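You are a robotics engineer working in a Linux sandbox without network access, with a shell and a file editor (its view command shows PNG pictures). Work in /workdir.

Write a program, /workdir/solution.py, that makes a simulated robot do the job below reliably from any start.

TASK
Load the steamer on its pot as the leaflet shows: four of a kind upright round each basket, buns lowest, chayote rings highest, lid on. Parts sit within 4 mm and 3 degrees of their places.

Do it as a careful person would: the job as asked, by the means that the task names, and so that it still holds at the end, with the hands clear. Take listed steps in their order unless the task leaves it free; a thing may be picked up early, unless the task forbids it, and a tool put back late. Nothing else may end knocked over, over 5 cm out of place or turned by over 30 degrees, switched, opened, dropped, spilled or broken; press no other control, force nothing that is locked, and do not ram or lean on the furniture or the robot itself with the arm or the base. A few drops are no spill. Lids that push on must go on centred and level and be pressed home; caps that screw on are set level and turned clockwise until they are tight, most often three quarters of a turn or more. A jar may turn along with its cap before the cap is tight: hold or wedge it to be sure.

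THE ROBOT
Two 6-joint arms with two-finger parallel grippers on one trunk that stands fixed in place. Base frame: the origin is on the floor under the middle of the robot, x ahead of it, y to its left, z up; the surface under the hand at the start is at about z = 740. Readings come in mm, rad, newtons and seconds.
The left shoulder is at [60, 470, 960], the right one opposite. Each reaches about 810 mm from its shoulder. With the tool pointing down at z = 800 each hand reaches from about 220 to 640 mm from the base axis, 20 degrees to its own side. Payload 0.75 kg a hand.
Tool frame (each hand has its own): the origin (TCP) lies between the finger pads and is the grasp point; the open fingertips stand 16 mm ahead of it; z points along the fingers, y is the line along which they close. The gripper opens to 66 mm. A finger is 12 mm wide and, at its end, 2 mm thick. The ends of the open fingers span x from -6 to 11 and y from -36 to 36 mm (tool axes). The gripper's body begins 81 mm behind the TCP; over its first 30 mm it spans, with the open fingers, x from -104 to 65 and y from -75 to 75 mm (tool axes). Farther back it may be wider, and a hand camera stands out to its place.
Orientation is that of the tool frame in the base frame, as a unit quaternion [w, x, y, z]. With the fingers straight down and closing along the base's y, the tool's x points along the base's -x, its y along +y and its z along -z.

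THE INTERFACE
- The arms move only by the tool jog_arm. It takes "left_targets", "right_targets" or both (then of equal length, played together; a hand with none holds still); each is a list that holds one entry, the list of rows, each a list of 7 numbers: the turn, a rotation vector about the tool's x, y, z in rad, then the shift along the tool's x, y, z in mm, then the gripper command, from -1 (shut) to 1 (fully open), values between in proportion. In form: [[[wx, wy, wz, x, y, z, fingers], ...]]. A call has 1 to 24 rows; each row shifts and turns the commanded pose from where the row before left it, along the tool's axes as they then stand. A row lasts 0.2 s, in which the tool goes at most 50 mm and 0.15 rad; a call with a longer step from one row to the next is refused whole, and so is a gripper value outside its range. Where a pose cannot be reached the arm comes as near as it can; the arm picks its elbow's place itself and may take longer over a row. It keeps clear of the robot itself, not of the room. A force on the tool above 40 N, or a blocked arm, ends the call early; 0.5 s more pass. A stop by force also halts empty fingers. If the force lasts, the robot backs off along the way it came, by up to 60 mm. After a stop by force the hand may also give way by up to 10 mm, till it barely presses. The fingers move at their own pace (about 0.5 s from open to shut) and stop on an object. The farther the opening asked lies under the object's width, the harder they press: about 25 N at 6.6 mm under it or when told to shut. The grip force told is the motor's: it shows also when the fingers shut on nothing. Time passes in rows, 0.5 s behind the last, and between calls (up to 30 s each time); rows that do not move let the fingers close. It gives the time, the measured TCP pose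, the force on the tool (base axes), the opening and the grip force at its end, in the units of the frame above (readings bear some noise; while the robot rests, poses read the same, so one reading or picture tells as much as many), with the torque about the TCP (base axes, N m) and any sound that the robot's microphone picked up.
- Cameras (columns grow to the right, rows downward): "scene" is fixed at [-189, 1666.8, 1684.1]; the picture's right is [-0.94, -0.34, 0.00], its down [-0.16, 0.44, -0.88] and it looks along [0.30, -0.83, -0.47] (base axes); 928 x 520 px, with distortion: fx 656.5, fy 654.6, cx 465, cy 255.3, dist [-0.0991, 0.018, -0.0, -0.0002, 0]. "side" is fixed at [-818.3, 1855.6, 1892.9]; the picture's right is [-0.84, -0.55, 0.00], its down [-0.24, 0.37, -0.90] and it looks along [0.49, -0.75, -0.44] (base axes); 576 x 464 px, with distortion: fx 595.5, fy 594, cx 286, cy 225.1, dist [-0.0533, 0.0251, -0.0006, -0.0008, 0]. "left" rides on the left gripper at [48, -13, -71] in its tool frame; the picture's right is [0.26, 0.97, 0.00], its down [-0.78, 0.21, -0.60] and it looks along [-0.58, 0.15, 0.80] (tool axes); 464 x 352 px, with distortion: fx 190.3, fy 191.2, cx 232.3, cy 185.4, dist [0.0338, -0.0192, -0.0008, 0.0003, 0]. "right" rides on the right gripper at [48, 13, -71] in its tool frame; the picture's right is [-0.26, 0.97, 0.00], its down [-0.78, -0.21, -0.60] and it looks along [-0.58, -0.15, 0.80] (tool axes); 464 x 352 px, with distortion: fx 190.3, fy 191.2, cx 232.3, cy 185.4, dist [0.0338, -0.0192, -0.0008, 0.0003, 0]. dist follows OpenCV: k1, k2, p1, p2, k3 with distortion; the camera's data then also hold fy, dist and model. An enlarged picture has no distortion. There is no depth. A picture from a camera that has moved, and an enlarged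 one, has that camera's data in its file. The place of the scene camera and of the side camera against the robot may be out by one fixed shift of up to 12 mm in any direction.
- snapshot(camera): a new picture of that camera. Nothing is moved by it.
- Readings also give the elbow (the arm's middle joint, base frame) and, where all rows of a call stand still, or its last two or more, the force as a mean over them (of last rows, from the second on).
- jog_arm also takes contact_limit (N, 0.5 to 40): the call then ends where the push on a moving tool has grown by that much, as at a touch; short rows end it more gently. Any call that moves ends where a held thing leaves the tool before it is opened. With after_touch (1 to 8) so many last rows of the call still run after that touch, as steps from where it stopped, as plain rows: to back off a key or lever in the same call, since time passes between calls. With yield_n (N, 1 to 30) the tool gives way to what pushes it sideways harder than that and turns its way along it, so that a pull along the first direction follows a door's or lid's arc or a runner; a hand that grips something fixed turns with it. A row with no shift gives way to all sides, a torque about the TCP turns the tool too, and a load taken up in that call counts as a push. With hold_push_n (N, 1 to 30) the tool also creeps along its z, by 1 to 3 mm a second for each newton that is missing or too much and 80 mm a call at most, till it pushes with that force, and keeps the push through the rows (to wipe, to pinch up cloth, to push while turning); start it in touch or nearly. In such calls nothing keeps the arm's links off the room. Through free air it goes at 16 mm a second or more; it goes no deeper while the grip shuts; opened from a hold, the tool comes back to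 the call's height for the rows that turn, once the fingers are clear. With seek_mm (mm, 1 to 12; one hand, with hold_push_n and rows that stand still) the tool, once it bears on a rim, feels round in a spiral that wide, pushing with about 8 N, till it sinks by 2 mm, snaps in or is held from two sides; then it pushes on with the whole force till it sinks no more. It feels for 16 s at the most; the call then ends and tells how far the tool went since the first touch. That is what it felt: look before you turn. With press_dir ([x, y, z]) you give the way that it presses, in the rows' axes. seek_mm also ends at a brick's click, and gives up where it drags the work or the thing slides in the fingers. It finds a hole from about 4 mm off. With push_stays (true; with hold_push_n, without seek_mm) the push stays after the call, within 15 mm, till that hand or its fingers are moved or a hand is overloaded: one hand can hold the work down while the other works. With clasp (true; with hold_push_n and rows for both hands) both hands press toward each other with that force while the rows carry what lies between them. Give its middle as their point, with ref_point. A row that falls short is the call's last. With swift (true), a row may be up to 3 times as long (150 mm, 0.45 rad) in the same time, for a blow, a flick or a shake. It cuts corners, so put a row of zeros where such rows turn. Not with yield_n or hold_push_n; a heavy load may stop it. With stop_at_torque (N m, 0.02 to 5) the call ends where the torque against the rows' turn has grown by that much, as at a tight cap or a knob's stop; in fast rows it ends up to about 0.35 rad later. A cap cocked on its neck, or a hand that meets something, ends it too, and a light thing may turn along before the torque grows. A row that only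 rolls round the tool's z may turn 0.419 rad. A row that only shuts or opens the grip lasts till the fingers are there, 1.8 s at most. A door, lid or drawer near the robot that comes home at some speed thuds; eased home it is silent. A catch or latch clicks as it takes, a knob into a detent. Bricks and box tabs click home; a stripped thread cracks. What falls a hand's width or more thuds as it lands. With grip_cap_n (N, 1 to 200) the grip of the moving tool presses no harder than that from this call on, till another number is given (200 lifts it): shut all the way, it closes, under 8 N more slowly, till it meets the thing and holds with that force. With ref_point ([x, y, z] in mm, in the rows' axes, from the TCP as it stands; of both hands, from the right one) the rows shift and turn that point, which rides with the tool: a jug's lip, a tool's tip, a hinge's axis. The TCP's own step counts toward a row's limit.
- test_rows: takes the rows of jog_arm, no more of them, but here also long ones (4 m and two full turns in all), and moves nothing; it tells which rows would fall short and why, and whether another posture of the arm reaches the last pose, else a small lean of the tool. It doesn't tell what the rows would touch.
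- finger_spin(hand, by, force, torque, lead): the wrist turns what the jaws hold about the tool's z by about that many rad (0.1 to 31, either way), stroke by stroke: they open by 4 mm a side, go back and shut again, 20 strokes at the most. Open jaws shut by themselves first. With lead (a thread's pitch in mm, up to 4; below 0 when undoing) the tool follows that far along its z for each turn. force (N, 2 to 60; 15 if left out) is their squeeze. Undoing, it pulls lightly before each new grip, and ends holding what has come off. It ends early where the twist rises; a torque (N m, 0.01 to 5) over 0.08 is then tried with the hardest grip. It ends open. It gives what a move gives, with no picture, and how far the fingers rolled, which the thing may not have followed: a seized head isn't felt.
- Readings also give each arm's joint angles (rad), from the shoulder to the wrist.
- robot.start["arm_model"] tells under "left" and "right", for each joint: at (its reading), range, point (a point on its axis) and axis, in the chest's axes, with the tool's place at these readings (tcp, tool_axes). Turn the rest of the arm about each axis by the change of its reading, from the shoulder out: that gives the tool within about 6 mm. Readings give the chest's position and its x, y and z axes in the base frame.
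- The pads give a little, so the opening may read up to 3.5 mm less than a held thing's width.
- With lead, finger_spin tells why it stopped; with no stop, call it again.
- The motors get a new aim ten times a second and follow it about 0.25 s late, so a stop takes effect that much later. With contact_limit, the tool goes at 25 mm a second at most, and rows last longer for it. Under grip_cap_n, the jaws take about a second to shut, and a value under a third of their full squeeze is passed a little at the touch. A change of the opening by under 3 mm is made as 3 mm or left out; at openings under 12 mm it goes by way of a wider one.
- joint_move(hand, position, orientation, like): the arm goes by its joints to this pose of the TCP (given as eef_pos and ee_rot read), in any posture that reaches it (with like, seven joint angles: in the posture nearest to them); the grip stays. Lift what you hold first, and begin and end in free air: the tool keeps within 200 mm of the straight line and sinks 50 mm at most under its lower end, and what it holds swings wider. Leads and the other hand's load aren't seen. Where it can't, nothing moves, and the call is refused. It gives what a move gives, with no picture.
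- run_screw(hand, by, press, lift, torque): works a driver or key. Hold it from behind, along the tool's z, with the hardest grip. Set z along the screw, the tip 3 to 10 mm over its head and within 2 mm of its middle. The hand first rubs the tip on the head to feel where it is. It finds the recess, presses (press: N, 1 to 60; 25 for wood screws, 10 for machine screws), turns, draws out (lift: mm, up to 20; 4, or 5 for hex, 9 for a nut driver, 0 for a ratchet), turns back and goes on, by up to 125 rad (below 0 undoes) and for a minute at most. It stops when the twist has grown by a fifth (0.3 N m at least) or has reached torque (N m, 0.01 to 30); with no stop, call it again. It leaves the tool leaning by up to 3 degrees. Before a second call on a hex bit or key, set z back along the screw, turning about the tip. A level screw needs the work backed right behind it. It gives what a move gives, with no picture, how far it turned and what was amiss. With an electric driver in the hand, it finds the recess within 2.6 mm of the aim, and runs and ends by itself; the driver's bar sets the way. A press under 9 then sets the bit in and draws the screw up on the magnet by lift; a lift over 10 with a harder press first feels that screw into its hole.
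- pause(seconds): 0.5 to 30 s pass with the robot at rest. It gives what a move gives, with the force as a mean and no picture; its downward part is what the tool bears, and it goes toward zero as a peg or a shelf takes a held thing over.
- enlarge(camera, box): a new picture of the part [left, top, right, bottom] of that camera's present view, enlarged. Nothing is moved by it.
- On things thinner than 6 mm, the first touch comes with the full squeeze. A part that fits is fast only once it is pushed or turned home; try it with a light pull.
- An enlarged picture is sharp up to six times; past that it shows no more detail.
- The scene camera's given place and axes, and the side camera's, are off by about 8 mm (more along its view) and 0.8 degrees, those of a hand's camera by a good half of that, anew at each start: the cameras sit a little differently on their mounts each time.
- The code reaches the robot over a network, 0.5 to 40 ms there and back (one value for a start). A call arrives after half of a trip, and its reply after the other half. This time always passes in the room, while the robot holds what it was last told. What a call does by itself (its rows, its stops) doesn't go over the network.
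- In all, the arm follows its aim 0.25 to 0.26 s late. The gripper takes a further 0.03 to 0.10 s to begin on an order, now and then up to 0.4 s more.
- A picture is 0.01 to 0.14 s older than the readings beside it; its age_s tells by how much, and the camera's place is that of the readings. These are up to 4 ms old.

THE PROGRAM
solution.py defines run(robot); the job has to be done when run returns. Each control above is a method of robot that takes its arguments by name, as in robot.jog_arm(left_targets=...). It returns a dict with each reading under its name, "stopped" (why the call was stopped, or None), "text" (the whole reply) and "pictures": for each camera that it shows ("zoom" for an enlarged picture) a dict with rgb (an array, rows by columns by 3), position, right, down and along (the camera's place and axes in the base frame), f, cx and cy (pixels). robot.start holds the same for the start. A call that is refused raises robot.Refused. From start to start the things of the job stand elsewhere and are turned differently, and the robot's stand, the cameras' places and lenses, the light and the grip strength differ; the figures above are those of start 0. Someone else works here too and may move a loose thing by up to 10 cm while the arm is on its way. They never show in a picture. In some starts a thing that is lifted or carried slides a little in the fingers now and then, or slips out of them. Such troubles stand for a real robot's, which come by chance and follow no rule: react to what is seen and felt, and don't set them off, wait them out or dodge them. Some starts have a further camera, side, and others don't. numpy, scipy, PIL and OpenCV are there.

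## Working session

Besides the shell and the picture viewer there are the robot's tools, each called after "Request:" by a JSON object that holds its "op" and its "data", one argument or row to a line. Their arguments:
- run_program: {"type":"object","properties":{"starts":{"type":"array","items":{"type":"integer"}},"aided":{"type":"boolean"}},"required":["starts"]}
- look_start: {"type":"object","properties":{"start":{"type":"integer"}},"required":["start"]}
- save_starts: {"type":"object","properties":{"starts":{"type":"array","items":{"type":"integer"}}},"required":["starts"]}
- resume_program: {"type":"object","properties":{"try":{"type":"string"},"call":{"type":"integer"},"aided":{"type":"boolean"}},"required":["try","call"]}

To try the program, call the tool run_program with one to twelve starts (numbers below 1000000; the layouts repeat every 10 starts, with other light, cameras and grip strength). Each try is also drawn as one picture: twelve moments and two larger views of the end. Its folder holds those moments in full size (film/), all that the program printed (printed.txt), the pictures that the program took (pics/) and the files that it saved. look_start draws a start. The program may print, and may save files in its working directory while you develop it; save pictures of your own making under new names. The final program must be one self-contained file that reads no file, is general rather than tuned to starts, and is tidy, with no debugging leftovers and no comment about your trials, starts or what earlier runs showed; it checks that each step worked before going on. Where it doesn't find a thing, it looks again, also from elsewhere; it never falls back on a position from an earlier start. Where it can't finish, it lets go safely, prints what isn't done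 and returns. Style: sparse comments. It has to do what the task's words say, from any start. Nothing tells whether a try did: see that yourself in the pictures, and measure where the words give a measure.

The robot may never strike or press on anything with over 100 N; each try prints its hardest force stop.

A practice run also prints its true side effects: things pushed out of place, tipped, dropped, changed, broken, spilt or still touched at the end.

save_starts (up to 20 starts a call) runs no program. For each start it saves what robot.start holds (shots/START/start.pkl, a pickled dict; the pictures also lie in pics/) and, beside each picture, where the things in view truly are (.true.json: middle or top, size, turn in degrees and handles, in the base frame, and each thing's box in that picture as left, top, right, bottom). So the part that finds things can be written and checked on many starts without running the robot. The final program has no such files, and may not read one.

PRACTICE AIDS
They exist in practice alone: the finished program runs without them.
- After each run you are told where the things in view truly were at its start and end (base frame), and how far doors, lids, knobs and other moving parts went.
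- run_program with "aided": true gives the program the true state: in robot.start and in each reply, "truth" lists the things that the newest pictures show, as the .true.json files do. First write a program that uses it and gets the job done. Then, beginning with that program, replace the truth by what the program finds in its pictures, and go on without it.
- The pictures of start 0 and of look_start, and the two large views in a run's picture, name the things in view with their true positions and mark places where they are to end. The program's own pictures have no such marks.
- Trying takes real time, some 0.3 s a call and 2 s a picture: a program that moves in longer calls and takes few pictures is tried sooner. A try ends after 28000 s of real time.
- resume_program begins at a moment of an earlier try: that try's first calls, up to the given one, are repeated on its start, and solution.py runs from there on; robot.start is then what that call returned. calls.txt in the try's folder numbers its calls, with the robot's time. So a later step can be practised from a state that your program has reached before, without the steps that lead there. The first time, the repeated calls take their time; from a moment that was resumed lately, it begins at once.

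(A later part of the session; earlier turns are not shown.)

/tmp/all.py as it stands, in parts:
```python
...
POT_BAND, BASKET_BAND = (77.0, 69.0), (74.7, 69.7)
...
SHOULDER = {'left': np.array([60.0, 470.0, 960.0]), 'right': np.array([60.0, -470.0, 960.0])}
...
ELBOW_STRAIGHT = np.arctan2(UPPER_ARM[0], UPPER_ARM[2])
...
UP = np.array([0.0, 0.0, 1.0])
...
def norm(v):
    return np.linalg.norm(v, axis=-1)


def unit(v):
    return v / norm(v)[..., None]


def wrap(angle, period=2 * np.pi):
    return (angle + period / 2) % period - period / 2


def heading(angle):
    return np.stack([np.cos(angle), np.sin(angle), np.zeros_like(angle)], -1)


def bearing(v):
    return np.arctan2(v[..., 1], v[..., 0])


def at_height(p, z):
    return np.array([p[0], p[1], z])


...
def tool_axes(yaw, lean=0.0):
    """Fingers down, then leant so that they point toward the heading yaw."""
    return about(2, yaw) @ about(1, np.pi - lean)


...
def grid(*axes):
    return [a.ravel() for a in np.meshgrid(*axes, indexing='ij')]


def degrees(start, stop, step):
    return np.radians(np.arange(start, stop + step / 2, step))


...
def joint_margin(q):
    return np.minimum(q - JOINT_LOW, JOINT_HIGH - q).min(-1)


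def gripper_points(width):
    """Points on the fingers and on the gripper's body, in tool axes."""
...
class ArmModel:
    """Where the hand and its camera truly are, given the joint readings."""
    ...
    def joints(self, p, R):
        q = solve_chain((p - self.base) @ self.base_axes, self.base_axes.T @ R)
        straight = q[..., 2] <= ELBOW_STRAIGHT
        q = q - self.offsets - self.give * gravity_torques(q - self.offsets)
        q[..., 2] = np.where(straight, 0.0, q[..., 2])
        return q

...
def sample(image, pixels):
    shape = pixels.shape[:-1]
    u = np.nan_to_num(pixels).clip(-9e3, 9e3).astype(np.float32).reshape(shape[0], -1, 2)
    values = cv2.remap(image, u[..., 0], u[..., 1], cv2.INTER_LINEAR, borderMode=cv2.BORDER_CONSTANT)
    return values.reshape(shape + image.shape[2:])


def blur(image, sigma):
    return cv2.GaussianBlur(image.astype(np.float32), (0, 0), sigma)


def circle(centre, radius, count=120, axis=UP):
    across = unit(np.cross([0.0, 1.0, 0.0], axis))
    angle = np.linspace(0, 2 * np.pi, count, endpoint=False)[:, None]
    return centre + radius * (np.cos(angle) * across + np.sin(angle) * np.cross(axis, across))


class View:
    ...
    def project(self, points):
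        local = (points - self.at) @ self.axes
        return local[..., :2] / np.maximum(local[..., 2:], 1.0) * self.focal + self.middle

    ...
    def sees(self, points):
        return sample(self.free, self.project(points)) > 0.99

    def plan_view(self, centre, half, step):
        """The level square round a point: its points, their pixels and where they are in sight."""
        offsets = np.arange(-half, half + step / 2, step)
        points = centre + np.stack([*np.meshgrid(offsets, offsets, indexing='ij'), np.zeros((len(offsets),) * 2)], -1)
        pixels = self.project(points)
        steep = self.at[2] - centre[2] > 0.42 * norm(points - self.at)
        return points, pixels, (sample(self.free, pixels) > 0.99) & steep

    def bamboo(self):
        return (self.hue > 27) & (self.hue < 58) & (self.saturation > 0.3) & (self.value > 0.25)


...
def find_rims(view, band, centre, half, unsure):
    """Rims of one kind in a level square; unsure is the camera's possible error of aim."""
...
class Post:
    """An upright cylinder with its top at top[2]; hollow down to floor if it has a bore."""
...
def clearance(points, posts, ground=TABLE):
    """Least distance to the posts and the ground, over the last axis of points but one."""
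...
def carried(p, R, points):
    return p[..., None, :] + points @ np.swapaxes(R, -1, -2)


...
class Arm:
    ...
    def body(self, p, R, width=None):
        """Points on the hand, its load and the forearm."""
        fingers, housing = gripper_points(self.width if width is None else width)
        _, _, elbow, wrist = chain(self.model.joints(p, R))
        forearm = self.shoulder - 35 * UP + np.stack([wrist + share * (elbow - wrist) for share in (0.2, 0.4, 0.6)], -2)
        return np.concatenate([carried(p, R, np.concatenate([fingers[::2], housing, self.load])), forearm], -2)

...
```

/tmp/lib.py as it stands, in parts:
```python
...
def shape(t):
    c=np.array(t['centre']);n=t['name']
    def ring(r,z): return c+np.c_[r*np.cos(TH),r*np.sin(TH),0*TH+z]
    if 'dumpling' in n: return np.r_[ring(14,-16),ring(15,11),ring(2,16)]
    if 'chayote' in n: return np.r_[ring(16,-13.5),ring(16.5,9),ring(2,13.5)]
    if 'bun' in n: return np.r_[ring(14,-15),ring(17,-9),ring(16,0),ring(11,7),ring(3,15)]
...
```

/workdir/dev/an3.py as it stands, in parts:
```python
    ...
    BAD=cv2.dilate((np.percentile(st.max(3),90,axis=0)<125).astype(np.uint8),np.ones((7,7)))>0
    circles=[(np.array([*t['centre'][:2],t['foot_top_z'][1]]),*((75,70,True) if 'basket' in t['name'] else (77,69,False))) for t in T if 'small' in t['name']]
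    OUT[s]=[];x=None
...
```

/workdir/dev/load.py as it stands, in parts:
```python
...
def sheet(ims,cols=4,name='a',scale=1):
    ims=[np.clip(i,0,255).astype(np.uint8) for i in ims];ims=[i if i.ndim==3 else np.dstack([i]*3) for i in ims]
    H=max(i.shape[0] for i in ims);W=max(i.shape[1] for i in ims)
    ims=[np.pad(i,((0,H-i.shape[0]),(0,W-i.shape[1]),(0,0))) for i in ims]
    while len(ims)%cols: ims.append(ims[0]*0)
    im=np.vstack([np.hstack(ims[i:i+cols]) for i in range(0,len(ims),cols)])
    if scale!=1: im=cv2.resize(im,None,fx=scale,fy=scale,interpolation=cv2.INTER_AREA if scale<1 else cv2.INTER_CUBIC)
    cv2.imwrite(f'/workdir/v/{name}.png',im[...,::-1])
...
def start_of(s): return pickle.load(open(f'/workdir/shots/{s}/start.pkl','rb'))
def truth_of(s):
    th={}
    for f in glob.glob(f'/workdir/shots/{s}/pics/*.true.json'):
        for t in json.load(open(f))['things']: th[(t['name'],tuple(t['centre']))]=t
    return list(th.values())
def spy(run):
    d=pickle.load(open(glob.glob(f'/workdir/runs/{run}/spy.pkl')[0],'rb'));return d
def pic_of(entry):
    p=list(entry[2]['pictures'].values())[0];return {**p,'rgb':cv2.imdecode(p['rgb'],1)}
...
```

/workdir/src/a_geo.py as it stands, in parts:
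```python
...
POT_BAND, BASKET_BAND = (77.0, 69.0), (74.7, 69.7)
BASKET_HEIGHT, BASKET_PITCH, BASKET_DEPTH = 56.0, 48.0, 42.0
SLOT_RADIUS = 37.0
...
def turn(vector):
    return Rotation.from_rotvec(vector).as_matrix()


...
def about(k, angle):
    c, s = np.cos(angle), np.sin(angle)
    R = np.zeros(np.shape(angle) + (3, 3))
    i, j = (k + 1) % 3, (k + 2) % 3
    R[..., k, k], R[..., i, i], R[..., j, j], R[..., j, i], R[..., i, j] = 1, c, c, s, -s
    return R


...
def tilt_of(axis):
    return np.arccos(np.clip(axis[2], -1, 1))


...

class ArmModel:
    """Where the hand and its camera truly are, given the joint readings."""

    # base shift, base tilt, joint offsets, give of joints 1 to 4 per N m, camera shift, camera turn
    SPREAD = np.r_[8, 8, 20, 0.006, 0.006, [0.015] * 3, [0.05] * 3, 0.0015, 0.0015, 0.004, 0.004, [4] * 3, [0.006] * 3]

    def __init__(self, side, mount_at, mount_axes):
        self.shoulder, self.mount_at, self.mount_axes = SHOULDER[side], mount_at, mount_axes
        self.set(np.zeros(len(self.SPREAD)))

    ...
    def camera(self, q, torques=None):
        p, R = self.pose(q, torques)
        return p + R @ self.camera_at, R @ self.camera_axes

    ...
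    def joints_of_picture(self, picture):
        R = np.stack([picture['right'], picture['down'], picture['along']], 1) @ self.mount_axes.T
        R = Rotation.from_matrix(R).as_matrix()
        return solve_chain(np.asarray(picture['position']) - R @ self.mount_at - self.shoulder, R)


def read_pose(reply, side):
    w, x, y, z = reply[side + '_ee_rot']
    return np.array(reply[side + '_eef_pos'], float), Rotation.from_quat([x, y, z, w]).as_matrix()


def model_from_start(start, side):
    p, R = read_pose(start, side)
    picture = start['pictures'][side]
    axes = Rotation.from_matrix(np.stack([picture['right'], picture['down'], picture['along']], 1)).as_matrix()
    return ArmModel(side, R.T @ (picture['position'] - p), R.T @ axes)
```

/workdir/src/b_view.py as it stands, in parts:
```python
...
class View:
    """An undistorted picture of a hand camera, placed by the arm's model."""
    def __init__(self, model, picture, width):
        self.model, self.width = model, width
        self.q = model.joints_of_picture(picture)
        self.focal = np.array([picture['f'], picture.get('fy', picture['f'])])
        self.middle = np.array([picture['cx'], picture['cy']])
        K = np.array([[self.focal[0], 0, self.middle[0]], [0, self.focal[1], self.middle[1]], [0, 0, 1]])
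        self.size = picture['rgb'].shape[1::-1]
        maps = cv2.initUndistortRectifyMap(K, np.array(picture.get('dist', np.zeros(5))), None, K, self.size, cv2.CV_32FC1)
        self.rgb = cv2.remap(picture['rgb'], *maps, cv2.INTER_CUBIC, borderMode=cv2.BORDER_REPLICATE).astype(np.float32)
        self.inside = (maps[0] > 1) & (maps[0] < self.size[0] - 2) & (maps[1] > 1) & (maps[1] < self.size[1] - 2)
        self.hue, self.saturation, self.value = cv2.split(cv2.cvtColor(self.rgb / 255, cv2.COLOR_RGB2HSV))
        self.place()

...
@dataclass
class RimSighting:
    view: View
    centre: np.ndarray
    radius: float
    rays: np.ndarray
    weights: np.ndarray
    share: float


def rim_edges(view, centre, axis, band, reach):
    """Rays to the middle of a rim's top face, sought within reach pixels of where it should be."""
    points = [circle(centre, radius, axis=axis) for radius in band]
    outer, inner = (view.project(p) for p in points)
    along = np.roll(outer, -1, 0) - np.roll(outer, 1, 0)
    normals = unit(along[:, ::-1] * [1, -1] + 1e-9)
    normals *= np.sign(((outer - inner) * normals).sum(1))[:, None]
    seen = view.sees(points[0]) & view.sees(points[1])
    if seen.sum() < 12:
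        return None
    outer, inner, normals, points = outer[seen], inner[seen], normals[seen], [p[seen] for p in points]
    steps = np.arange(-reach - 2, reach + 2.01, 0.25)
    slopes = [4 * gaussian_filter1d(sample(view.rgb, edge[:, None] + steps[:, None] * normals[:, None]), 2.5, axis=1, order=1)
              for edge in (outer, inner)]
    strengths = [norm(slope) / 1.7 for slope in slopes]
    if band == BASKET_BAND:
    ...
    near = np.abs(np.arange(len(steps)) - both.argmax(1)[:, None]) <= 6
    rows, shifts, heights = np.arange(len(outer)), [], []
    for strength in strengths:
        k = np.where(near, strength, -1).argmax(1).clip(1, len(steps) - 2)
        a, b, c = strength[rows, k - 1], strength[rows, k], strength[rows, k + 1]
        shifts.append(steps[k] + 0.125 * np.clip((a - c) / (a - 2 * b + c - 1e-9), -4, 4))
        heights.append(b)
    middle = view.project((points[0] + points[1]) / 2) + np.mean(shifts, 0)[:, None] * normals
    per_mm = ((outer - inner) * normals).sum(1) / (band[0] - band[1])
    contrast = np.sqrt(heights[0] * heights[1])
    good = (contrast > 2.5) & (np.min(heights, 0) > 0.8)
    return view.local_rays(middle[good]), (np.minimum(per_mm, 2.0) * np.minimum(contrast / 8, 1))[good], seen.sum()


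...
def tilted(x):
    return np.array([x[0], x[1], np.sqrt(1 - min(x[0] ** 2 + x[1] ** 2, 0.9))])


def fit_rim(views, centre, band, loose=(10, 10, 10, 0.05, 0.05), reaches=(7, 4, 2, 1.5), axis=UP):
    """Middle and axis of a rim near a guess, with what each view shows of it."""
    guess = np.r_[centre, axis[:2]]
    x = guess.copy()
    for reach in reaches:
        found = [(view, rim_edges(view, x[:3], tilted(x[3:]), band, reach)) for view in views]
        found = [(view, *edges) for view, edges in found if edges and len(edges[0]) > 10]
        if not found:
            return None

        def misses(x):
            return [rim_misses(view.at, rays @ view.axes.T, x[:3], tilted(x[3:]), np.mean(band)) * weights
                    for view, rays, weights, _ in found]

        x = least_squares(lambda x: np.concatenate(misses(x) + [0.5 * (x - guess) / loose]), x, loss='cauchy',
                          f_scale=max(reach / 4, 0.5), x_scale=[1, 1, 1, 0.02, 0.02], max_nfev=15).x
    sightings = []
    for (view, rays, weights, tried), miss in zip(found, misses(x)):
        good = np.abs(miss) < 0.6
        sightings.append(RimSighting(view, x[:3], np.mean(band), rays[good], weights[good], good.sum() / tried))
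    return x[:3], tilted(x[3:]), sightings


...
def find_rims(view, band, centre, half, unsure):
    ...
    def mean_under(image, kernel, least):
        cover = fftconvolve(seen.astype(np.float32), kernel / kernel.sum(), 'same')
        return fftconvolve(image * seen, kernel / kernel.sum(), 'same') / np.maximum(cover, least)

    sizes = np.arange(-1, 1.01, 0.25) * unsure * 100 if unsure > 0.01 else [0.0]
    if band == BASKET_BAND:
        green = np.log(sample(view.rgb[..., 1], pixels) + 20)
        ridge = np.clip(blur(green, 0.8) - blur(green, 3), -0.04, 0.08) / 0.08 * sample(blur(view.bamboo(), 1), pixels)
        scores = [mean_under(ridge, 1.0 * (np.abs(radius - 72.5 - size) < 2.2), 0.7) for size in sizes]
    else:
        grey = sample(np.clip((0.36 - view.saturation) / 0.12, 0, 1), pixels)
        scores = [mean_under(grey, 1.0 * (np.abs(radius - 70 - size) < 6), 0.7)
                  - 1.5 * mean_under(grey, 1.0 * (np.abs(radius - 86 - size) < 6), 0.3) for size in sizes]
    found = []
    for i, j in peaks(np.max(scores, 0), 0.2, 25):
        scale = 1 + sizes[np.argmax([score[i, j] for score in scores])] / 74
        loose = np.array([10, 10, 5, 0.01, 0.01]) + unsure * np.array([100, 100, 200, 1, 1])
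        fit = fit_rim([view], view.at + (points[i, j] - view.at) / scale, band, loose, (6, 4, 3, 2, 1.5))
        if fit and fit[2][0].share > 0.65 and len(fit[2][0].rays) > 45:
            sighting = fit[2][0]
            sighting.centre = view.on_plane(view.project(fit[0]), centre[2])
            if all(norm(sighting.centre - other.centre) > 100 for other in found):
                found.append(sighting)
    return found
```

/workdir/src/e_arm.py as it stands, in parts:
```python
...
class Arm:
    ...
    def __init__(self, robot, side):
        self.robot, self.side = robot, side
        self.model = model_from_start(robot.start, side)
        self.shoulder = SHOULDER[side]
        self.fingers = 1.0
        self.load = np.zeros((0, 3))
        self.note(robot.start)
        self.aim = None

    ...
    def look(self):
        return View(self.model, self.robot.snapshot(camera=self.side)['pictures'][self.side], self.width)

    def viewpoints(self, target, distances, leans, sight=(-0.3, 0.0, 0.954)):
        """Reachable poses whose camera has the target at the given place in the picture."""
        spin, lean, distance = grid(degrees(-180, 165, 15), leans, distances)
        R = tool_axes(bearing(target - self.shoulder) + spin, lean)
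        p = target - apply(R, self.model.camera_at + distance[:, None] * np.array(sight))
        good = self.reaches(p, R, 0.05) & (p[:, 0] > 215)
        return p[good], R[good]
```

View /workdir/v/a.png

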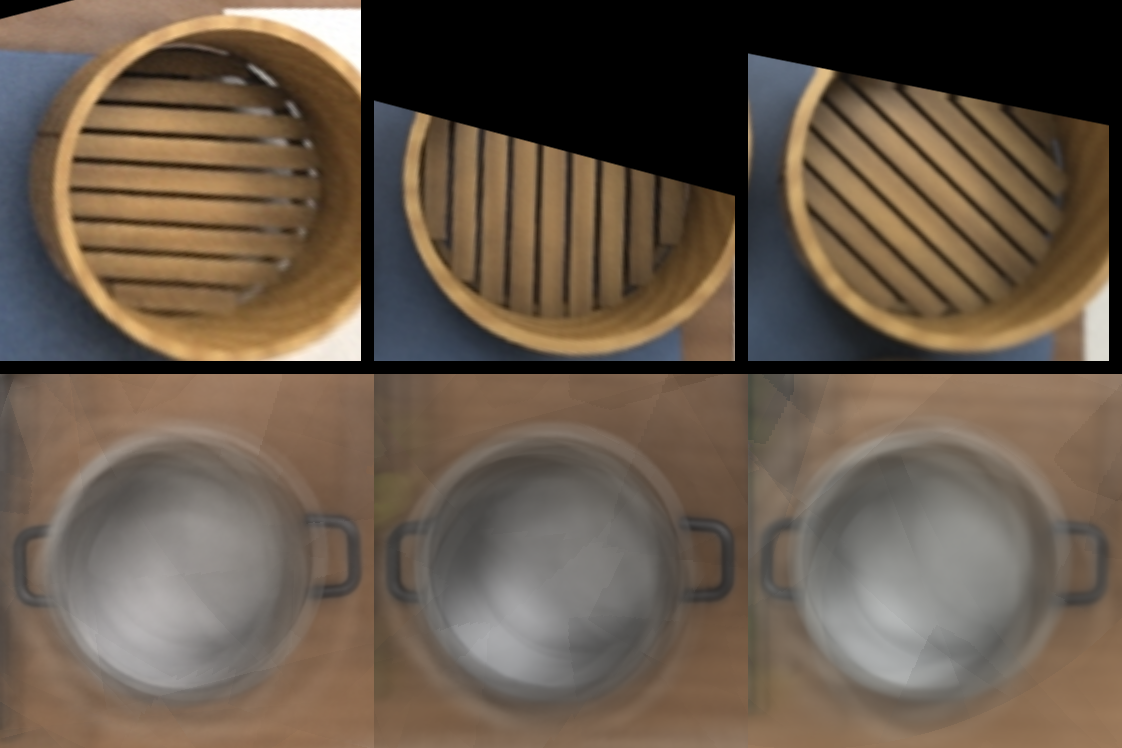

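```bash
cd /workdir; cat > /tmp/u7.py <<'E'
exec(open('/workdir/dev/load.py').read())
C=pickle.load(open('/tmp/C.pkl','rb'))
ims=[]
for key in ((3,'left'),(6,'left'),(11,'left')):
    m,marks,V=C[key];found=[]
    for v in V:
        for g in find_rims(v,BASKET_BAND,np.array([450,400,772.]),350,0):
            if min(norm((g.centre-k.at)[:2]) for k in marks)>100: found.append(g.centre)
    print(key,found)
    c=np.median(found,0) if found else None
    if c is None: continue
    vs=[v for v in V if v.sees(circle(c,75)).mean()>.8];vs.sort(key=lambda v:norm(v.at-c))
    for v in vs[:4]:
        u=v.project(c).astype(int);im=np.pad(v.rgb,((80,80),(80,80),(0,0)))[u[1]+20:u[1]+140,u[0]+10:u[0]+150];ims.append(cv2.resize(im,None,fx=2.2,fy=2.2,interpolation=cv2.INTER_CUBIC))
sheet(ims,4)
E
python3 /tmp/u7.py
```

```text
(3, 'left') [array([630.22, 556.49, 772.  ])]
(6, 'left') []
(11, 'left') []
```

```bash
cd /workdir; cat > /tmp/u7.py <<'E'
exec(open('/workdir/dev/load.py').read())
C=pickle.load(open('/tmp/C.pkl','rb'))
ims=[];L={}
for key in ((3,'left'),(6,'left'),(11,'left')):
    m,marks,V=C[key];st=[];ms=[]
    for v in V:
        P,px,seen=v.plan_view(np.array([500,450,768.]),280,3.)
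        for k in marks[1:]:
            for z in(770,788,806): seen&=norm(v.at+(P-v.at)*((z-v.at[2])/(768-v.at[2]))-at_height(k.at,z))>78
        st.append(sample(v.bamboo().astype(np.float32),px)*seen);ms.append(seen)
    a=np.sum(st,0)/np.maximum(np.sum(ms,0),1);r=np.hypot(*np.mgrid[-30:31,-30:31])*3
    s=fftconvolve(a,(r<72)/(r<72).sum(),'same');i,j=np.unravel_index(s.argmax(),s.shape);c=P[i,j];print(key,c,s.max());L[key]=c
    vs=[v for v in V if v.sees(circle(c,75)).mean()>.7];vs.sort(key=lambda v:norm(v.at-c))
    for v in vs[:4]:
        u=v.project(c).astype(int);im=np.pad(v.rgb,((80,80),(80,80),(0,0)))[u[1]+20:u[1]+140,u[0]+10:u[0]+150];ims.append(cv2.resize(im,None,fx=2.2,fy=2.2,interpolation=cv2.INTER_CUBIC))
sheet(ims,4);pickle.dump(L,open('/tmp/L.pkl','wb'))
E
python3 /tmp/u7.py
```

```text
(3, 'left') [628. 563. 768.] 0.9876360932791808
(6, 'left') [562. 437. 768.] 0.992013139833124
(11, 'left') [685. 419. 768.] 0.9942131296123469
```

View /workdir/v/a.png

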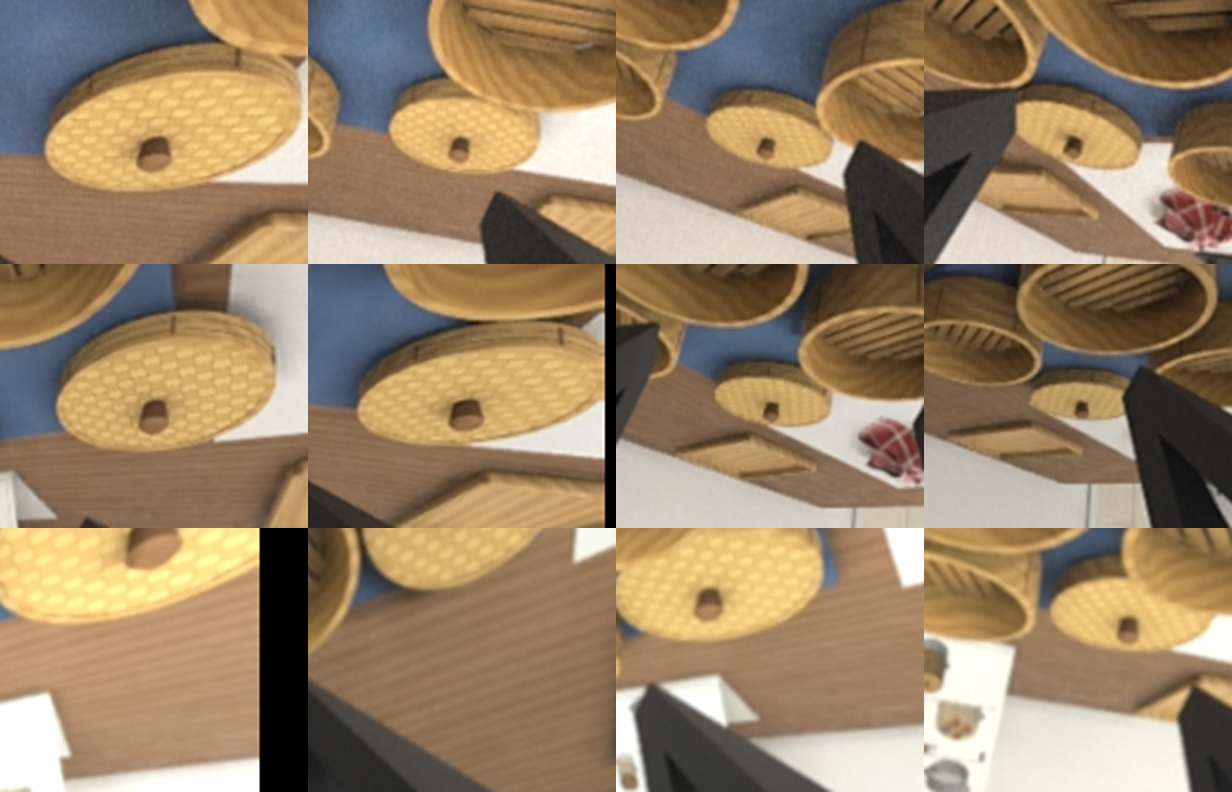

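```bash
cd /workdir; cat > /tmp/u8.py <<'E'
exec(open('/workdir/dev/load.py').read())
C=pickle.load(open('/tmp/C.pkl','rb'))
rows={'bun':[],'dump':[],'chay':[]}
for s in (10,11,3,6):
    m,marks,V=C[s,'right'];T=spy(f'009_start{s}')['start']['truth']
    for t in T:
        for k in rows:
            if k in t['name']:
                c=np.array(t['centre']);vs=[v for v in V if v.sees(circle(c,30)).all()]
                if not vs: continue
                v=min(vs,key=lambda v:norm(v.at-c));dist=norm(v.at-c)
                z=unit(c-v.at);x=unit(np.cross(z,UP));y=np.cross(z,x);o=np.arange(-30,30,.5)
                im=sample(v.rgb,v.project(c+o[None,:,None]*x+o[:,None,None]*y)).astype(np.uint8).copy();cv2.putText(im,'%d %d'%(t['tilt'],dist),(2,12),0,.4,(255,0,0))
                rows[k].append((dist-100*(t['tilt']>10),im))
ims=[]
for k in rows: ims+=[i for _,i in sorted(rows[k],key=lambda a:a[0])[:10]]
sheet(ims,10)
print([(t['name'],t['size'],t['tilt'],t['foot_top_z']) for s in range(10) for t in truth_of(s) if t['tilt']>3])
E
python3 /tmp/u8.py
```

```text
[('stuffed chayote ring', [34.0, 34.0, 27.0], 20, [737.0, 779.0]), ('stuffed chayote ring', [34.0, 34.0, 27.0], 23, [737.0, 780.0]), ('white bun', [35.0, 33.0, 30.0], 26, [736.0, 782.0]), ('stuffed chayote ring', [34.0, 34.0, 27.0], 21, [737.0, 780.0]), ('yellow pork dumpling', [31.0, 31.0, 32.0], 89, [736.0, 774.0]), ('white bun', [35.0, 33.0, 30.0], 131, [725.0, 781.0]), ('yellow pork dumpling', [31.0, 31.0, 32.0], 89, [735.0, 776.0]), ('yellow pork dumpling', [31.0, 31.0, 32.0], 89, [736.0, 774.0]), ('stuffed chayote ring', [34.0, 34.0, 27.0], 90, [736.0, 778.0]), ('yellow pork dumpling', [31.0, 31.0, 32.0], 89, [733.0, 777.0]), ('yellow pork dumpling', [31.0, 31.0, 32.0], 89, [736.0, 774.0]), ('white bun', [35.0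, 33.0, 30.0], 131, [727.0, 779.0]), ('yellow pork dumpling', [31.0, 31.0, 32.0], 89, [736.0, 774.0]), ('stuffed chayote ring', [34.0, 34.0, 27.0], 92, [732.0, 782.0]), ('yellow pork dumpling', [31.0, 31.0, 32.0], 89, [736.0, 774.0]), ('stuffed chayote ring', [34.0, 34.0, 27.0], 22, [738.0, 779.0]), ('stuffed chayote ring', [34.0, 34.0, 27.0], 25, [737.0, 781.0]), ('white bun', [35.0, 33.0, 30.0], 48, [737.0, 782.0]), ('yellow pork dumpling', [31.0, 31.0, 32.0], 89, [736.0, 774.0]), ('small bamboo basket', [150.0, 150.0, 56.0], 6, [737.0, 814.0]), ('stuffed chayote ring', [34.0, 34.0, 27.0], 24, [737.0, 781.0])]
```

View /workdir/v/a.png

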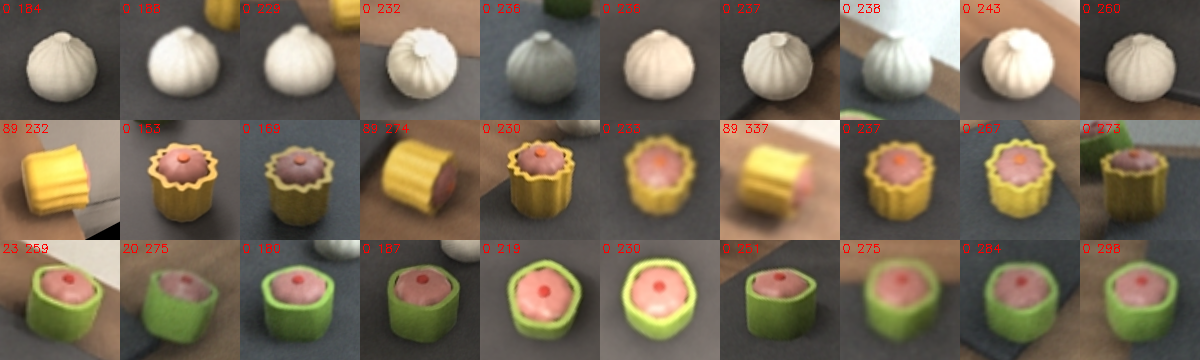

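```bash
cd /workdir; cat > /tmp/u9.py <<'E'
exec(open('/workdir/dev/load.py').read())
POT={0:(466,77,-11),1:(481,23,-91),2:(508,93,-107),3:(554,121,-88),4:(481,135,76),5:(493,39,-173),6:(542,-19,-90),7:(389,103,-6),8:(474,22,-3),9:(481,-34,9)}
K=[('bun',34,11,22),('dump',30,23,29),('chay',33,18.5,24)]
G=np.array([3.5,0,11.])
class A:
    def __init__(s,side): s.model=ArmModel(side,np.zeros(3),np.eye(3));s.shoulder=SHOULDER[side]
def best(a,pot,yaw0,lev,k,others):
    nm,w,hc,ht=K[lev];rim=858+48*lev;fl=rim-43.5
    sl=[np.r_[pot,fl]+37*heading(np.radians(yaw0+45+90*i)) for i in range(4)]
    yaw,lean,drop=grid(bearing(sl[k]-a.shoulder)+degrees(-180,170,10),degrees(-20,50,5),[0,4,8.])
    R=tool_axes(yaw,lean);p=sl[k]+(hc+2.5+drop)[:,None]*UP-R@G
    q=a.model.joints(p,R);ok=(joint_margin(q)>0.03)&(joint_margin(a.model.joints(p+[0,0,45],R))>-0.05)
    if not ok.any(): return (-99,0,0,0,0,0)
    p,R,q,yaw,lean,drop=p[ok],R[ok],q[ok],yaw[ok],lean[ok],drop[ok]
    posts=[Post(np.r_[pot,rim],75,69.7,fl)]+[Post(sl[i]+ht*UP,w/2) for i in others]
    c=clearance(carried(p,R,np.concatenate(gripper_points(w+7))),posts)
    sc=np.minimum(c,5)-.4*drop-8*np.clip(.6-(q[:,2]-ELBOW_STRAIGHT),0,1)-.02*np.degrees(np.abs(lean));i=sc.argmax()
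    return sc[i],c[i],np.degrees(lean[i]),drop[i],q[i,2]-ELBOW_STRAIGHT,np.degrees(wrap(yaw[i]-bearing(sl[k]-a.shoulder)))
if __name__=='__main__':
  for s,(x,y,yaw) in POT.items():
    for lev in (0,2):
        o=''
        for side in('left','right'):
            o+=' | '+' '.join('%5.1f(%2d,%d)'%(b[0],b[2],b[3]) for b in (best(A(side),[x,y],yaw,lev,k,[i for i in range(4) if i!=k]) for k in range(4)))
        print(s,lev,o)
E
time python3 /tmp/u9.py
```

```text
0 0  |   4.8(-10,0)   4.8(-10,0)   4.8(10,0)   4.8(10,0) |  -2.6(40,8)  -2.7(50,0)  -2.4(25,0)  -2.8(40,0)
0 2  |   4.7(-14,0)   5.0( 0,0)   4.7(-14,0)   4.7(14,0) |  -0.1(45,8)  -2.7(40,0)  -2.5(29,0)  -2.7(35,0)
1 0  |   2.9(25,4)   1.2(-20,4)   2.1( 0,4)   1.6(25,0) |  -2.4(35,0)   0.5(29,8)  -0.5(29,4)  -1.9(14,0)
1 2  |   4.4(29,0)   3.6(29,0)   2.5(10,4)   4.4(29,0) |  -2.5(29,0)   2.0(40,4)   0.2(35,8)  -2.0(20,0)
2 0  |   4.7(14,0)   4.1(-10,0)   4.2(-5,0)   4.2(-5,0) |  -3.3(40,0) -99.0( 0,0)  -3.1(50,0)  -2.8(50,0)
2 2  |   4.6(20,0)   4.6(-20,0)   4.8( 0,0)   3.7(25,0) |  -3.3(50,0) -99.0( 0,0)  -4.3(50,0)  -2.9(40,0)
3 0  |   3.0(20,4)   2.0(-20,4)   2.6( 0,4)   2.0(25,0) | -99.0( 0,0) -99.0( 0,0) -99.0( 0,0)  -3.3(50,0)
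3 2  |   4.4(25,0)   4.1(25,0)   3.5( 5,0)   4.4(29,0) | -99.0( 0,0) -99.0( 0,0) -99.0( 0,0)  -4.0(50,0)
4 0  |   4.8(-10,0)   4.8(10,0)   4.9(-5,0)   4.8(-10,0) | -99.0( 0,0)  -2.8(40,0)  -3.4(50,0) -99.0( 0,0)
4 2  |   5.0( 0,0)   5.0( 0,0)   4.8(10,0)   4.9(-5,0) | -99.0( 0,0)  -2.9(45,0)  -3.2(50,0) -99.0( 0,0)
5 0  |   2.2(-20,0)   2.5(20,4)   2.2(25,0)   1.8( 0,4) |  -2.3(-14,0)  -2.9(45,0)  -0.3(35,8)  -2.8(40,0)
5 2  |   3.9(29,0)   3.9(25,0)   3.9(29,0)   2.1(10,4) |  -1.9(25,0)  -2.8(35,0)   1.6(40,4)  -2.6(35,0)
6 0  |  -1.6(40,8)  -2.7(40,0)  -2.5(-20,0)  -2.8(40,0) |  -2.8(40,0)   0.7(35,8)  -2.5(40,0)  -2.0(-14,0)
6 2  |  -0.9(50,4)  -2.7(45,0)  -2.8(35,0)  -2.7(50,0) |  -2.9(45,0)   2.4(40,4)  -2.7(50,0)  -2.0(25,0)
7 0  |   4.8(-10,0)   4.8(-10,0)   4.9(-5,0)   4.8(10,0) |   0.2(35,8)  -0.4(29,8)  -2.4(-14,0)  -2.5(25,0)
7 2  |   5.0( 0,0)   5.0( 0,0)   5.0( 0,0)   5.0( 0,0) |   1.6(40,4)  -0.3(40,4)  -1.9(25,0)  -2.4(29,0)
8 0  |   1.6(25,0)   2.5( 0,4)   1.6(-20,4)   3.1(20,0) |   1.0(29,8)  -0.3(29,8)  -1.6(10,8)  -2.2(25,0)
8 2  |   4.4(29,0)   2.5(10,4)   3.6(29,0)   4.4(29,0) |   2.5(40,4)   1.0(35,4)  -0.0(14,8)  -2.3(29,8)
9 0  |  -2.5(25,0)  -1.9(14,0)  -0.2(29,4)   0.5(35,8) |   2.9(20,4)   1.9(25,0)   2.6( 0,4)   2.0(-20,4)
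9 2  |  -2.4(29,0)  -2.0(-20,0)   0.0(35,8)   2.3(40,4) |   4.2(25,0)   4.4(29,0)   3.5( 5,0)   3.9(25,0)
real	0m3.052s
user	0m2.976s
sys	0m0.232s
```

```bash
cd /workdir; cat > src/c_ware.py <<'E'


# ---------------------------------------------------------------- pot, baskets and lid

@dataclass(eq=False)
class Thing:
    """Pot, basket and lid are placed by the middle of their top, food by the middle of its body."""
    kind: str
    at: np.ndarray
    axes: np.ndarray

    @property
    def yaw(self):
        return bearing(self.axes[:, 0])

    @property
    def tilt(self):
        return tilt_of(self.axes[:, 2])


def tipped(axis):
    """The shortest turn that takes the vertical to an axis."""
    return turn(unit(np.cross(UP, axis) + [1e-9, 0, 0]) * tilt_of(axis))


def stripes(views, at, axis, depth, pitch):
    """Axes whose x lies across the stripes on a round floor, and the stripes' contrast."""
    step, size, axes = 1.5, 1024, tipped(axis)
    flat = np.stack(np.meshgrid(*[np.arange(-60, 61, step)] * 2, indexing='ij'), -1)
    points = at - depth * axis + flat @ axes[:, :2].T
    power, area = np.zeros((size, size)), 1.0
    for view in views:
        ways = points - view.at
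        mouth = view.at + ways * ((at - view.at) @ axis / (ways @ axis))[..., None]
        seen = view.sees(points) & (norm(flat) < 60) & (norm(mouth - at) < 66)
        shade = np.log(sample(view.rgb[..., 1], view.project(points)) + 10)
        shade = (shade - blur(shade * seen, 5) / (blur(seen, 5) + 1e-6)) * blur(seen, 1.5) * seen
        power += np.abs(np.fft.fft2(shade, (size, size))) ** 2
        area += seen.sum() ** 2.0
    waves = np.stack(np.meshgrid(*[np.fft.fftfreq(size, step)] * 2, indexing='ij'), -1)
    power *= np.abs(norm(waves) * pitch - 1) < 0.15
    peak = waves.reshape(-1, 2)[power.argmax()]
    weights = (power - 0.6 * power.max()).clip(0) * (norm(waves - peak) < 0.2 / pitch)
    return axes @ about(2, bearing(np.tensordot(weights, waves))), np.sqrt(power.max() / area)


def handle_yaw(views, at):
    """Heading of the line through the pot's two handles, and how well they stand out."""
    bars = [(x, side * 22, 0, 1) for x in (84, 88, 92, 96) for side in (-1, 1)] + [(102.5, y, 1, 0) for y in (-12, -4, 4, 12)]
    bars = np.array(bars + [(-x, y, dx, dy) for x, y, dx, dy in bars])
    flat = bars[:, :2] + np.array([0, -7.5, 7.5])[:, None, None] * bars[:, 2:]
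    angles = degrees(0, 179.75, 0.25)
    points = at - 17 * UP + np.einsum('aij,knj->akni', about(2, angles)[:, :, :2], flat)
    scores, counts = np.zeros(len(angles)), np.zeros(len(angles))
    for view in views:
        ways = unit(view.at - points)
        seen = view.sees(points) & (norm(points + ways * (17 / ways[..., 2:]) - at) > 78)
        shade = np.log(sample(view.value, view.project(points)) + 0.04)
        scores += (np.clip(shade[:, 1:].min(1) - shade[:, 0], -0.1, 1.0) * seen.all(1)).sum(1)
        counts += seen.all(1).sum(1)
    scores /= np.maximum(counts, counts.max() / 2 + 1)
    offsets = wrap(angles - angles[scores.argmax()], np.pi)
    weights = (scores - 0.7 * scores.max()).clip(0) * (np.abs(offsets) < 0.1) + 1e-12
    return angles[scores.argmax()] + np.average(offsets, weights=weights), scores.max()
E
sed -i 's/BASKET_HEIGHT, BASKET_PITCH, BASKET_DEPTH = 56.0, 48.0, 42.0/BASKET_HEIGHT, BASKET_PITCH, BASKET_DEPTH = 56.0, 48.0, 43.5\nSLAT_PITCH = 15.0/' src/a_geo.py
cat > /tmp/u10.py <<'E'
exec(open('/workdir/dev/load.py').read())
C=pickle.load(open('/tmp/C.pkl','rb'))
for key,(m,marks,V) in C.items():
    T=spy(f'009_start{key[0]}')['start']['truth']
    for k in marks:
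        t=min(T,key=lambda t:norm(k.at[:2]-t['centre'][:2]));vs=[g.view for g in k.sightings if (g.view.at[2]-k.at[2])>.55*norm(g.view.at-k.at)]
        if not vs: continue
        if k.kind=='pot': f=lambda vs:handle_yaw(vs,k.at)
        else:
            def f(vs):
                A,c=stripes(vs,k.at,UP,BASKET_DEPTH,15.);return bearing(A[:,0]),c
        t0=time.time();r=np.array([f([v]) for v in vs[:7]]+[f(vs)]);print(key,k.kind,np.round(np.degrees(wrap(r[:,0]-np.radians(t['yaw']),np.pi)),1),r[:,1].min().round(2),r[-1,1].round(2))
E
time python3 /tmp/u10.py
```

```text
(10, 'left') pot [-1.6  2.2  1.4  0.   0.  -0.5 74.3  0.6] 0.01 0.26
(10, 'left') basket [ 0.1  0.2 -0.2  0.1  0.4  0.6  0.2] 0.06 0.1
(10, 'left') basket [0.6 0.5 0.5 0.5 0.8 0.4 0.6 0.5] 0.12 0.12
(10, 'left') basket [ 0.3  0.3  0.4  0.1  0.7 -0.5  0.2] 0.1 0.14
(10, 'right') pot [0.4 0.4] 0.39 0.39
(10, 'right') basket [0.3 0.3] 0.11 0.11
(10, 'right') basket [0.5 0.5] 0.1 0.1
(10, 'right') basket [-0.2 -0.2] 0.09 0.09
(11, 'left') pot [ 1.   0.7  0.8 -0.5  0.5  1.3  0.5] 0.12 0.22
(11, 'left') basket [0.2 0.4 0.7 0.3 0.6 0.9 0.7 0.6] 0.08 0.1
(11, 'left') basket [0.2 0.8 0.9 0.7 0.7 0.8 0.8 0.7] 0.09 0.12
(11, 'left') basket [0.5 0.6 0.6 0.7 0.6] 0.09 0.12
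(11, 'right') pot [  0.9  -1.1   0.1   0.4 -28.5  -0.1] 0.08 0.26
(3, 'left') pot [0.3 0.3 0.4 0.7 0.7 0.9 0.2 0.4] 0.06 0.26
(3, 'left') basket [0.4 0.3 0.4 0.2 0.1 0.4 0.3] 0.1 0.15
(3, 'left') basket [-0.2  0.5  0.6  0.5  0.6  0.8  0.5  0.5] 0.12 0.15
(3, 'left') basket [-0.4 -0.1 -0.1 -0.5 -0.2] 0.08 0.13
(3, 'right') pot [-3.3 -1.9 -2.5] 0.07 0.11
(6, 'left') pot [ 1.3  0.3  1.3  0.3 -0.2  1.   2.1  0.7] 0.07 0.25
(6, 'left') basket [-0.3 -0.3 -0.4 -0.2  0.  -0.2] 0.06 0.1
(6, 'left') basket [ 0.   0.2  0.1  0.1  0.  -0.1  0.3 -0. ] 0.12 0.15
(6, 'left') basket [0.6 0.4 0.4 0.6 0.5 0.5] 0.15 0.17
(6, 'right') pot [-0.7 -0.2  1.3  0.9  0.3] 0.05 0.22
(6, 'right') basket [-0.3 -0.3] 0.13 0.13
real	0m10.550s
user	0m16.219s
sys	0m1.530s
```

```bash
cd /workdir; cat > /tmp/u11.py <<'E'
exec(open('/workdir/dev/load.py').read())
d=spy('009_start11');N=[n for n in d['notes'] if n[0]=='fing']
ims=[]
for n in (N[2],N[5]):
  for e in d['log'][n[2]:n[2]+2]:
    p=pic_of(e);print(e[0],e[1],{k:(v.shape if k=='rgb' else v) for k,v in p.items()})
    ims.append(p['rgb'] if e[0]=='enlarge' else cv2.resize(p['rgb'][90:240,132:332],(640,480),interpolation=cv2.INTER_CUBIC))
sheet(ims,2,scale=.7)
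E
time python3 /tmp/u11.py
```

```text
snapshot {'camera': 'left'} {'position': array([165.4, 297.1, 954.6]), 'right': array([-0.29,  0.94, -0.15]), 'down': array([0.19, 0.21, 0.96]), 'along': array([ 0.94,  0.25, -0.24]), 'f': 190.3, 'cx': 232.3, 'cy': 185.4, 'fy': 191.2, 'dist': array([ 0.03, -0.02, -0.  ,  0.  ,  0.  ]), 'model': 'radial', 'age_s': 0.04, 'rgb': (352, 464, 3)}
enlarge {'camera': 'left', 'box': [132, 90, 332, 240]} {'position': array([165.4, 297.1, 954.6]), 'right': array([-0.29,  0.94, -0.15]), 'down': array([0.19, 0.21, 0.96]), 'along': array([ 0.94,  0.25, -0.24]), 'f': 445.2, 'cx': 232.7, 'cy': 223.8, 'age_s': 0.026, 'rgb': (354, 464, 3)}
snapshot {'camera': 'right'} {'position': array([ 473.5, -109. ,  878.6]), 'right': array([ 0.86, -0.48,  0.16]), 'down': array([-0.25, -0.13,  0.96]), 'along': array([-0.44, -0.87, -0.23]), 'f': 190.3, 'cx': 232.3, 'cy': 185.4, 'fy': 191.2, 'dist': array([ 0.03, -0.02, -0.  ,  0.  ,  0.  ]), 'model': 'radial', 'age_s': 0.028, 'rgb': (352, 464, 3)}
enlarge {'camera': 'right', 'box': [132, 90, 332, 240]} {'position': array([ 473.5, -109. ,  878.6]), 'right': array([ 0.86, -0.48,  0.16]), 'down': array([-0.25, -0.13,  0.96]), 'along': array([-0.44, -0.87, -0.23]), 'f': 445.2, 'cx': 232.7, 'cy': 223.8, 'age_s': 0.048, 'rgb': (354, 464, 3)}
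real	0m0.753s
user	0m0.894s
sys	0m0.040s
```

View /workdir/v/a.png

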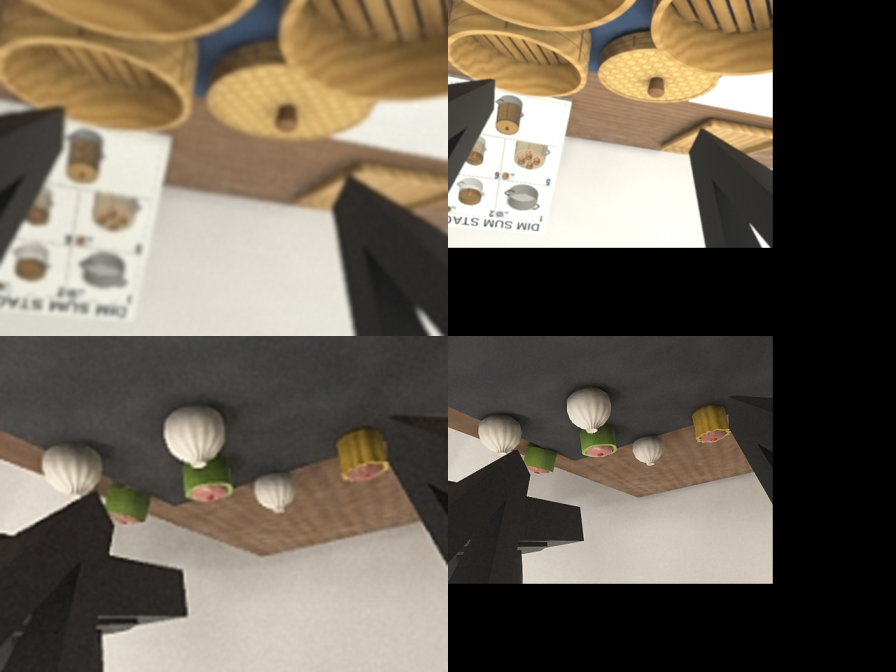

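```bash
cd /workdir; python3 - <<'E'
s=open('src/b_view.py').read()
s=s.replace("""        self.middle = np.array([picture['cx'], picture['cy']])
""","""        self.middle = np.array([picture['cx'], picture['cy']])
        self.zoom = picture['f'] / model.lens[0]
""")
s=s.replace("""    normals *= np.sign(((outer - inner) * normals).sum(1))[:, None]
""","""    normals *= np.sign(((outer - inner) * normals).sum(1))[:, None] * view.zoom
""")
s=s.replace("""(band[0] - band[1])
    contrast""","""(band[0] - band[1]) / view.zoom ** 2
    contrast""")
s=s.replace("""class RimSighting:
    view: View
    centre: np.ndarray
""","""class Sighting:
    \"\"\"Rays from a camera to a circle, or to a point if the radius is zero.\"\"\"
    view: View
    centre: np.ndarray
    axis: np.ndarray
""")
s=s.replace("RimSighting(view, x[:3], np.mean(band)","Sighting(view, x[:3], tilted(x[3:]), np.mean(band)")
s=s.replace("np.array([10, 10, 5, 0.01, 0.01]) + unsure","np.array([10, 10, 5, 0.03, 0.03]) + unsure")
s=s.replace("radius - 72.5 - size","radius - 72 - size")
open('src/b_view.py','w').write(s)

s=open('src/a_geo.py').read()
s=s.replace("""    def __init__(self, side, mount_at, mount_axes):
        self.shoulder, self.mount_at, self.mount_axes = SHOULDER[side], mount_at, mount_axes
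""","""    def __init__(self, side, start):
        p, R = read_pose(start, side)
        picture = start['pictures'][side]
        self.shoulder = SHOULDER[side]
        self.mount_at, self.mount_axes = R.T @ (picture['position'] - p), R.T @ picture_axes(picture)
        self.lens = np.array([picture['f'], picture['cx'], picture['cy']])
""")
s=s.replace("""        R = np.stack([picture['right'], picture['down'], picture['along']], 1) @ self.mount_axes.T
        R = Rotation.from_matrix(R).as_matrix()
""","""        R = picture_axes(picture) @ self.mount_axes.T
""")
i=s.index("\n\ndef read_pose")
s=s[:i]
s=s.replace("class ArmModel:","""def read_pose(reply, side):
    w, x, y, z = reply[side + '_ee_rot']
    return np.array(reply[side + '_eef_pos'], float), Rotation.from_quat([x, y, z, w]).as_matrix()


def picture_axes(picture):
    return Rotation.from_matrix(np.stack([picture['right'], picture['down'], picture['along']], 1)).as_matrix()


class ArmModel:""")
open('src/a_geo.py','w').write(s)

s=open('src/e_arm.py').read()
s=s.replace("model_from_start(robot.start, side)","ArmModel(side, robot.start)")
s=s.replace("""        return View(self.model, self.robot.snapshot(camera=self.side)['pictures'][self.side], self.width)
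""","""        return View(self.model, self.robot.snapshot(camera=self.side)['pictures'][self.side], self.width)

    def look_closely(self, points):
        \"\"\"An enlarged picture of the part of the view that holds the points.\"\"\"
        at, axes = self.model.camera(self.q)
        local = (points - at) @ axes
        pixels = local[:, :2] / np.maximum(local[:, 2:], 1.0) * self.model.lens[0] + self.model.lens[1:]
        size = np.array(self.robot.start['pictures'][self.side]['rgb'].shape[1::-1])
        low, high = pixels.min(0).clip(0, size), pixels.max(0).clip(0, size)
        half = size / 2 * np.clip(((high - low) / size).max(), 0.22, 1)
        middle = np.clip((low + high) / 2, half, size - half)
        reply = self.robot.enlarge(camera=self.side, box=[int(edge) for edge in np.r_[middle - half, middle + half]])
        return View(self.model, reply['pictures']['zoom'], self.width)
""")
open('src/e_arm.py','w').write(s)
s=open('dev/load.py').read()
s+="\ndef model_from_start(start,side): return ArmModel(side,start)\n"
open('dev/load.py','w').write(s)
E
python3 - <<'E'
exec(open('/workdir/dev/load.py').read())
d=spy('009_start11');N=[n for n in d['notes'] if n[0]=='fing'];print(d['log'][N[0][2]+1][2]['pictures'].keys())
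for s in range(10):
    st=start_of(s);T=truth_of(s);o=[]
    for h in('left','right'):
        m=ArmModel(h,st);v=View(m,st['pictures'][h],66)
        o.append([(np.round(g.centre[:2]).tolist(),round(g.share,2)) for g in find_rims(v,POT_BAND,np.array([480,60,810.]),330,.08)])
    print(s,o,[t['centre'][:2] for t in T if 'pot' in t['name']], st['left_eef_pos'],st['right_eef_pos'])
E
```

```text
dict_keys(['zoom'])
0 [[([473.0, 54.0], np.float64(0.97))], []] [[466.0, 77.0]] [280.1, 72.5, 1054.8] [298.7, -189.5, 1091.0]
1 [[([470.0, 28.0], np.float64(0.86))], []] [[481.0, 23.0]] [278.1, 80.0, 1059.4] [313.3, -163.8, 1082.7]
2 [[([522.0, 100.0], np.float64(0.94))], []] [[508.0, 93.0]] [340.6, 91.8, 1014.3] [351.7, -225.3, 1065.4]
3 [[([568.0, 108.0], np.float64(0.97))], []] [[554.0, 121.0]] [342.7, 83.5, 965.2] [311.8, -166.7, 1084.7]
4 [[([479.0, 151.0], np.float64(0.92))], []] [[481.0, 135.0]] [371.1, 192.3, 1000.1] [328.0, -129.7, 1028.9]
5 [[([505.0, 29.0], np.float64(0.87))], []] [[493.0, 39.0]] [340.8, 89.6, 992.1] [343.3, -237.8, 1033.7]
6 [[([568.0, 9.0], np.float64(0.88))], []] [[542.0, -19.0]] [285.6, 47.7, 1057.4] [370.8, -328.9, 1065.4]
7 [[([394.0, 98.0], np.float64(0.99))], []] [[389.0, 103.0]] [321.8, 146.3, 1008.0] [320.8, -146.5, 1031.7]
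8 [[([466.0, 20.0], np.float64(0.9))], []] [[474.0, 22.0]] [351.4, 2.9, 964.3] [393.7, -357.8, 1070.4]
9 [[([469.0, -34.0], np.float64(0.81))], []] [[481.0, -34.0]] [351.6, -12.5, 964.9] [327.8, -352.2, 1041.0]
```

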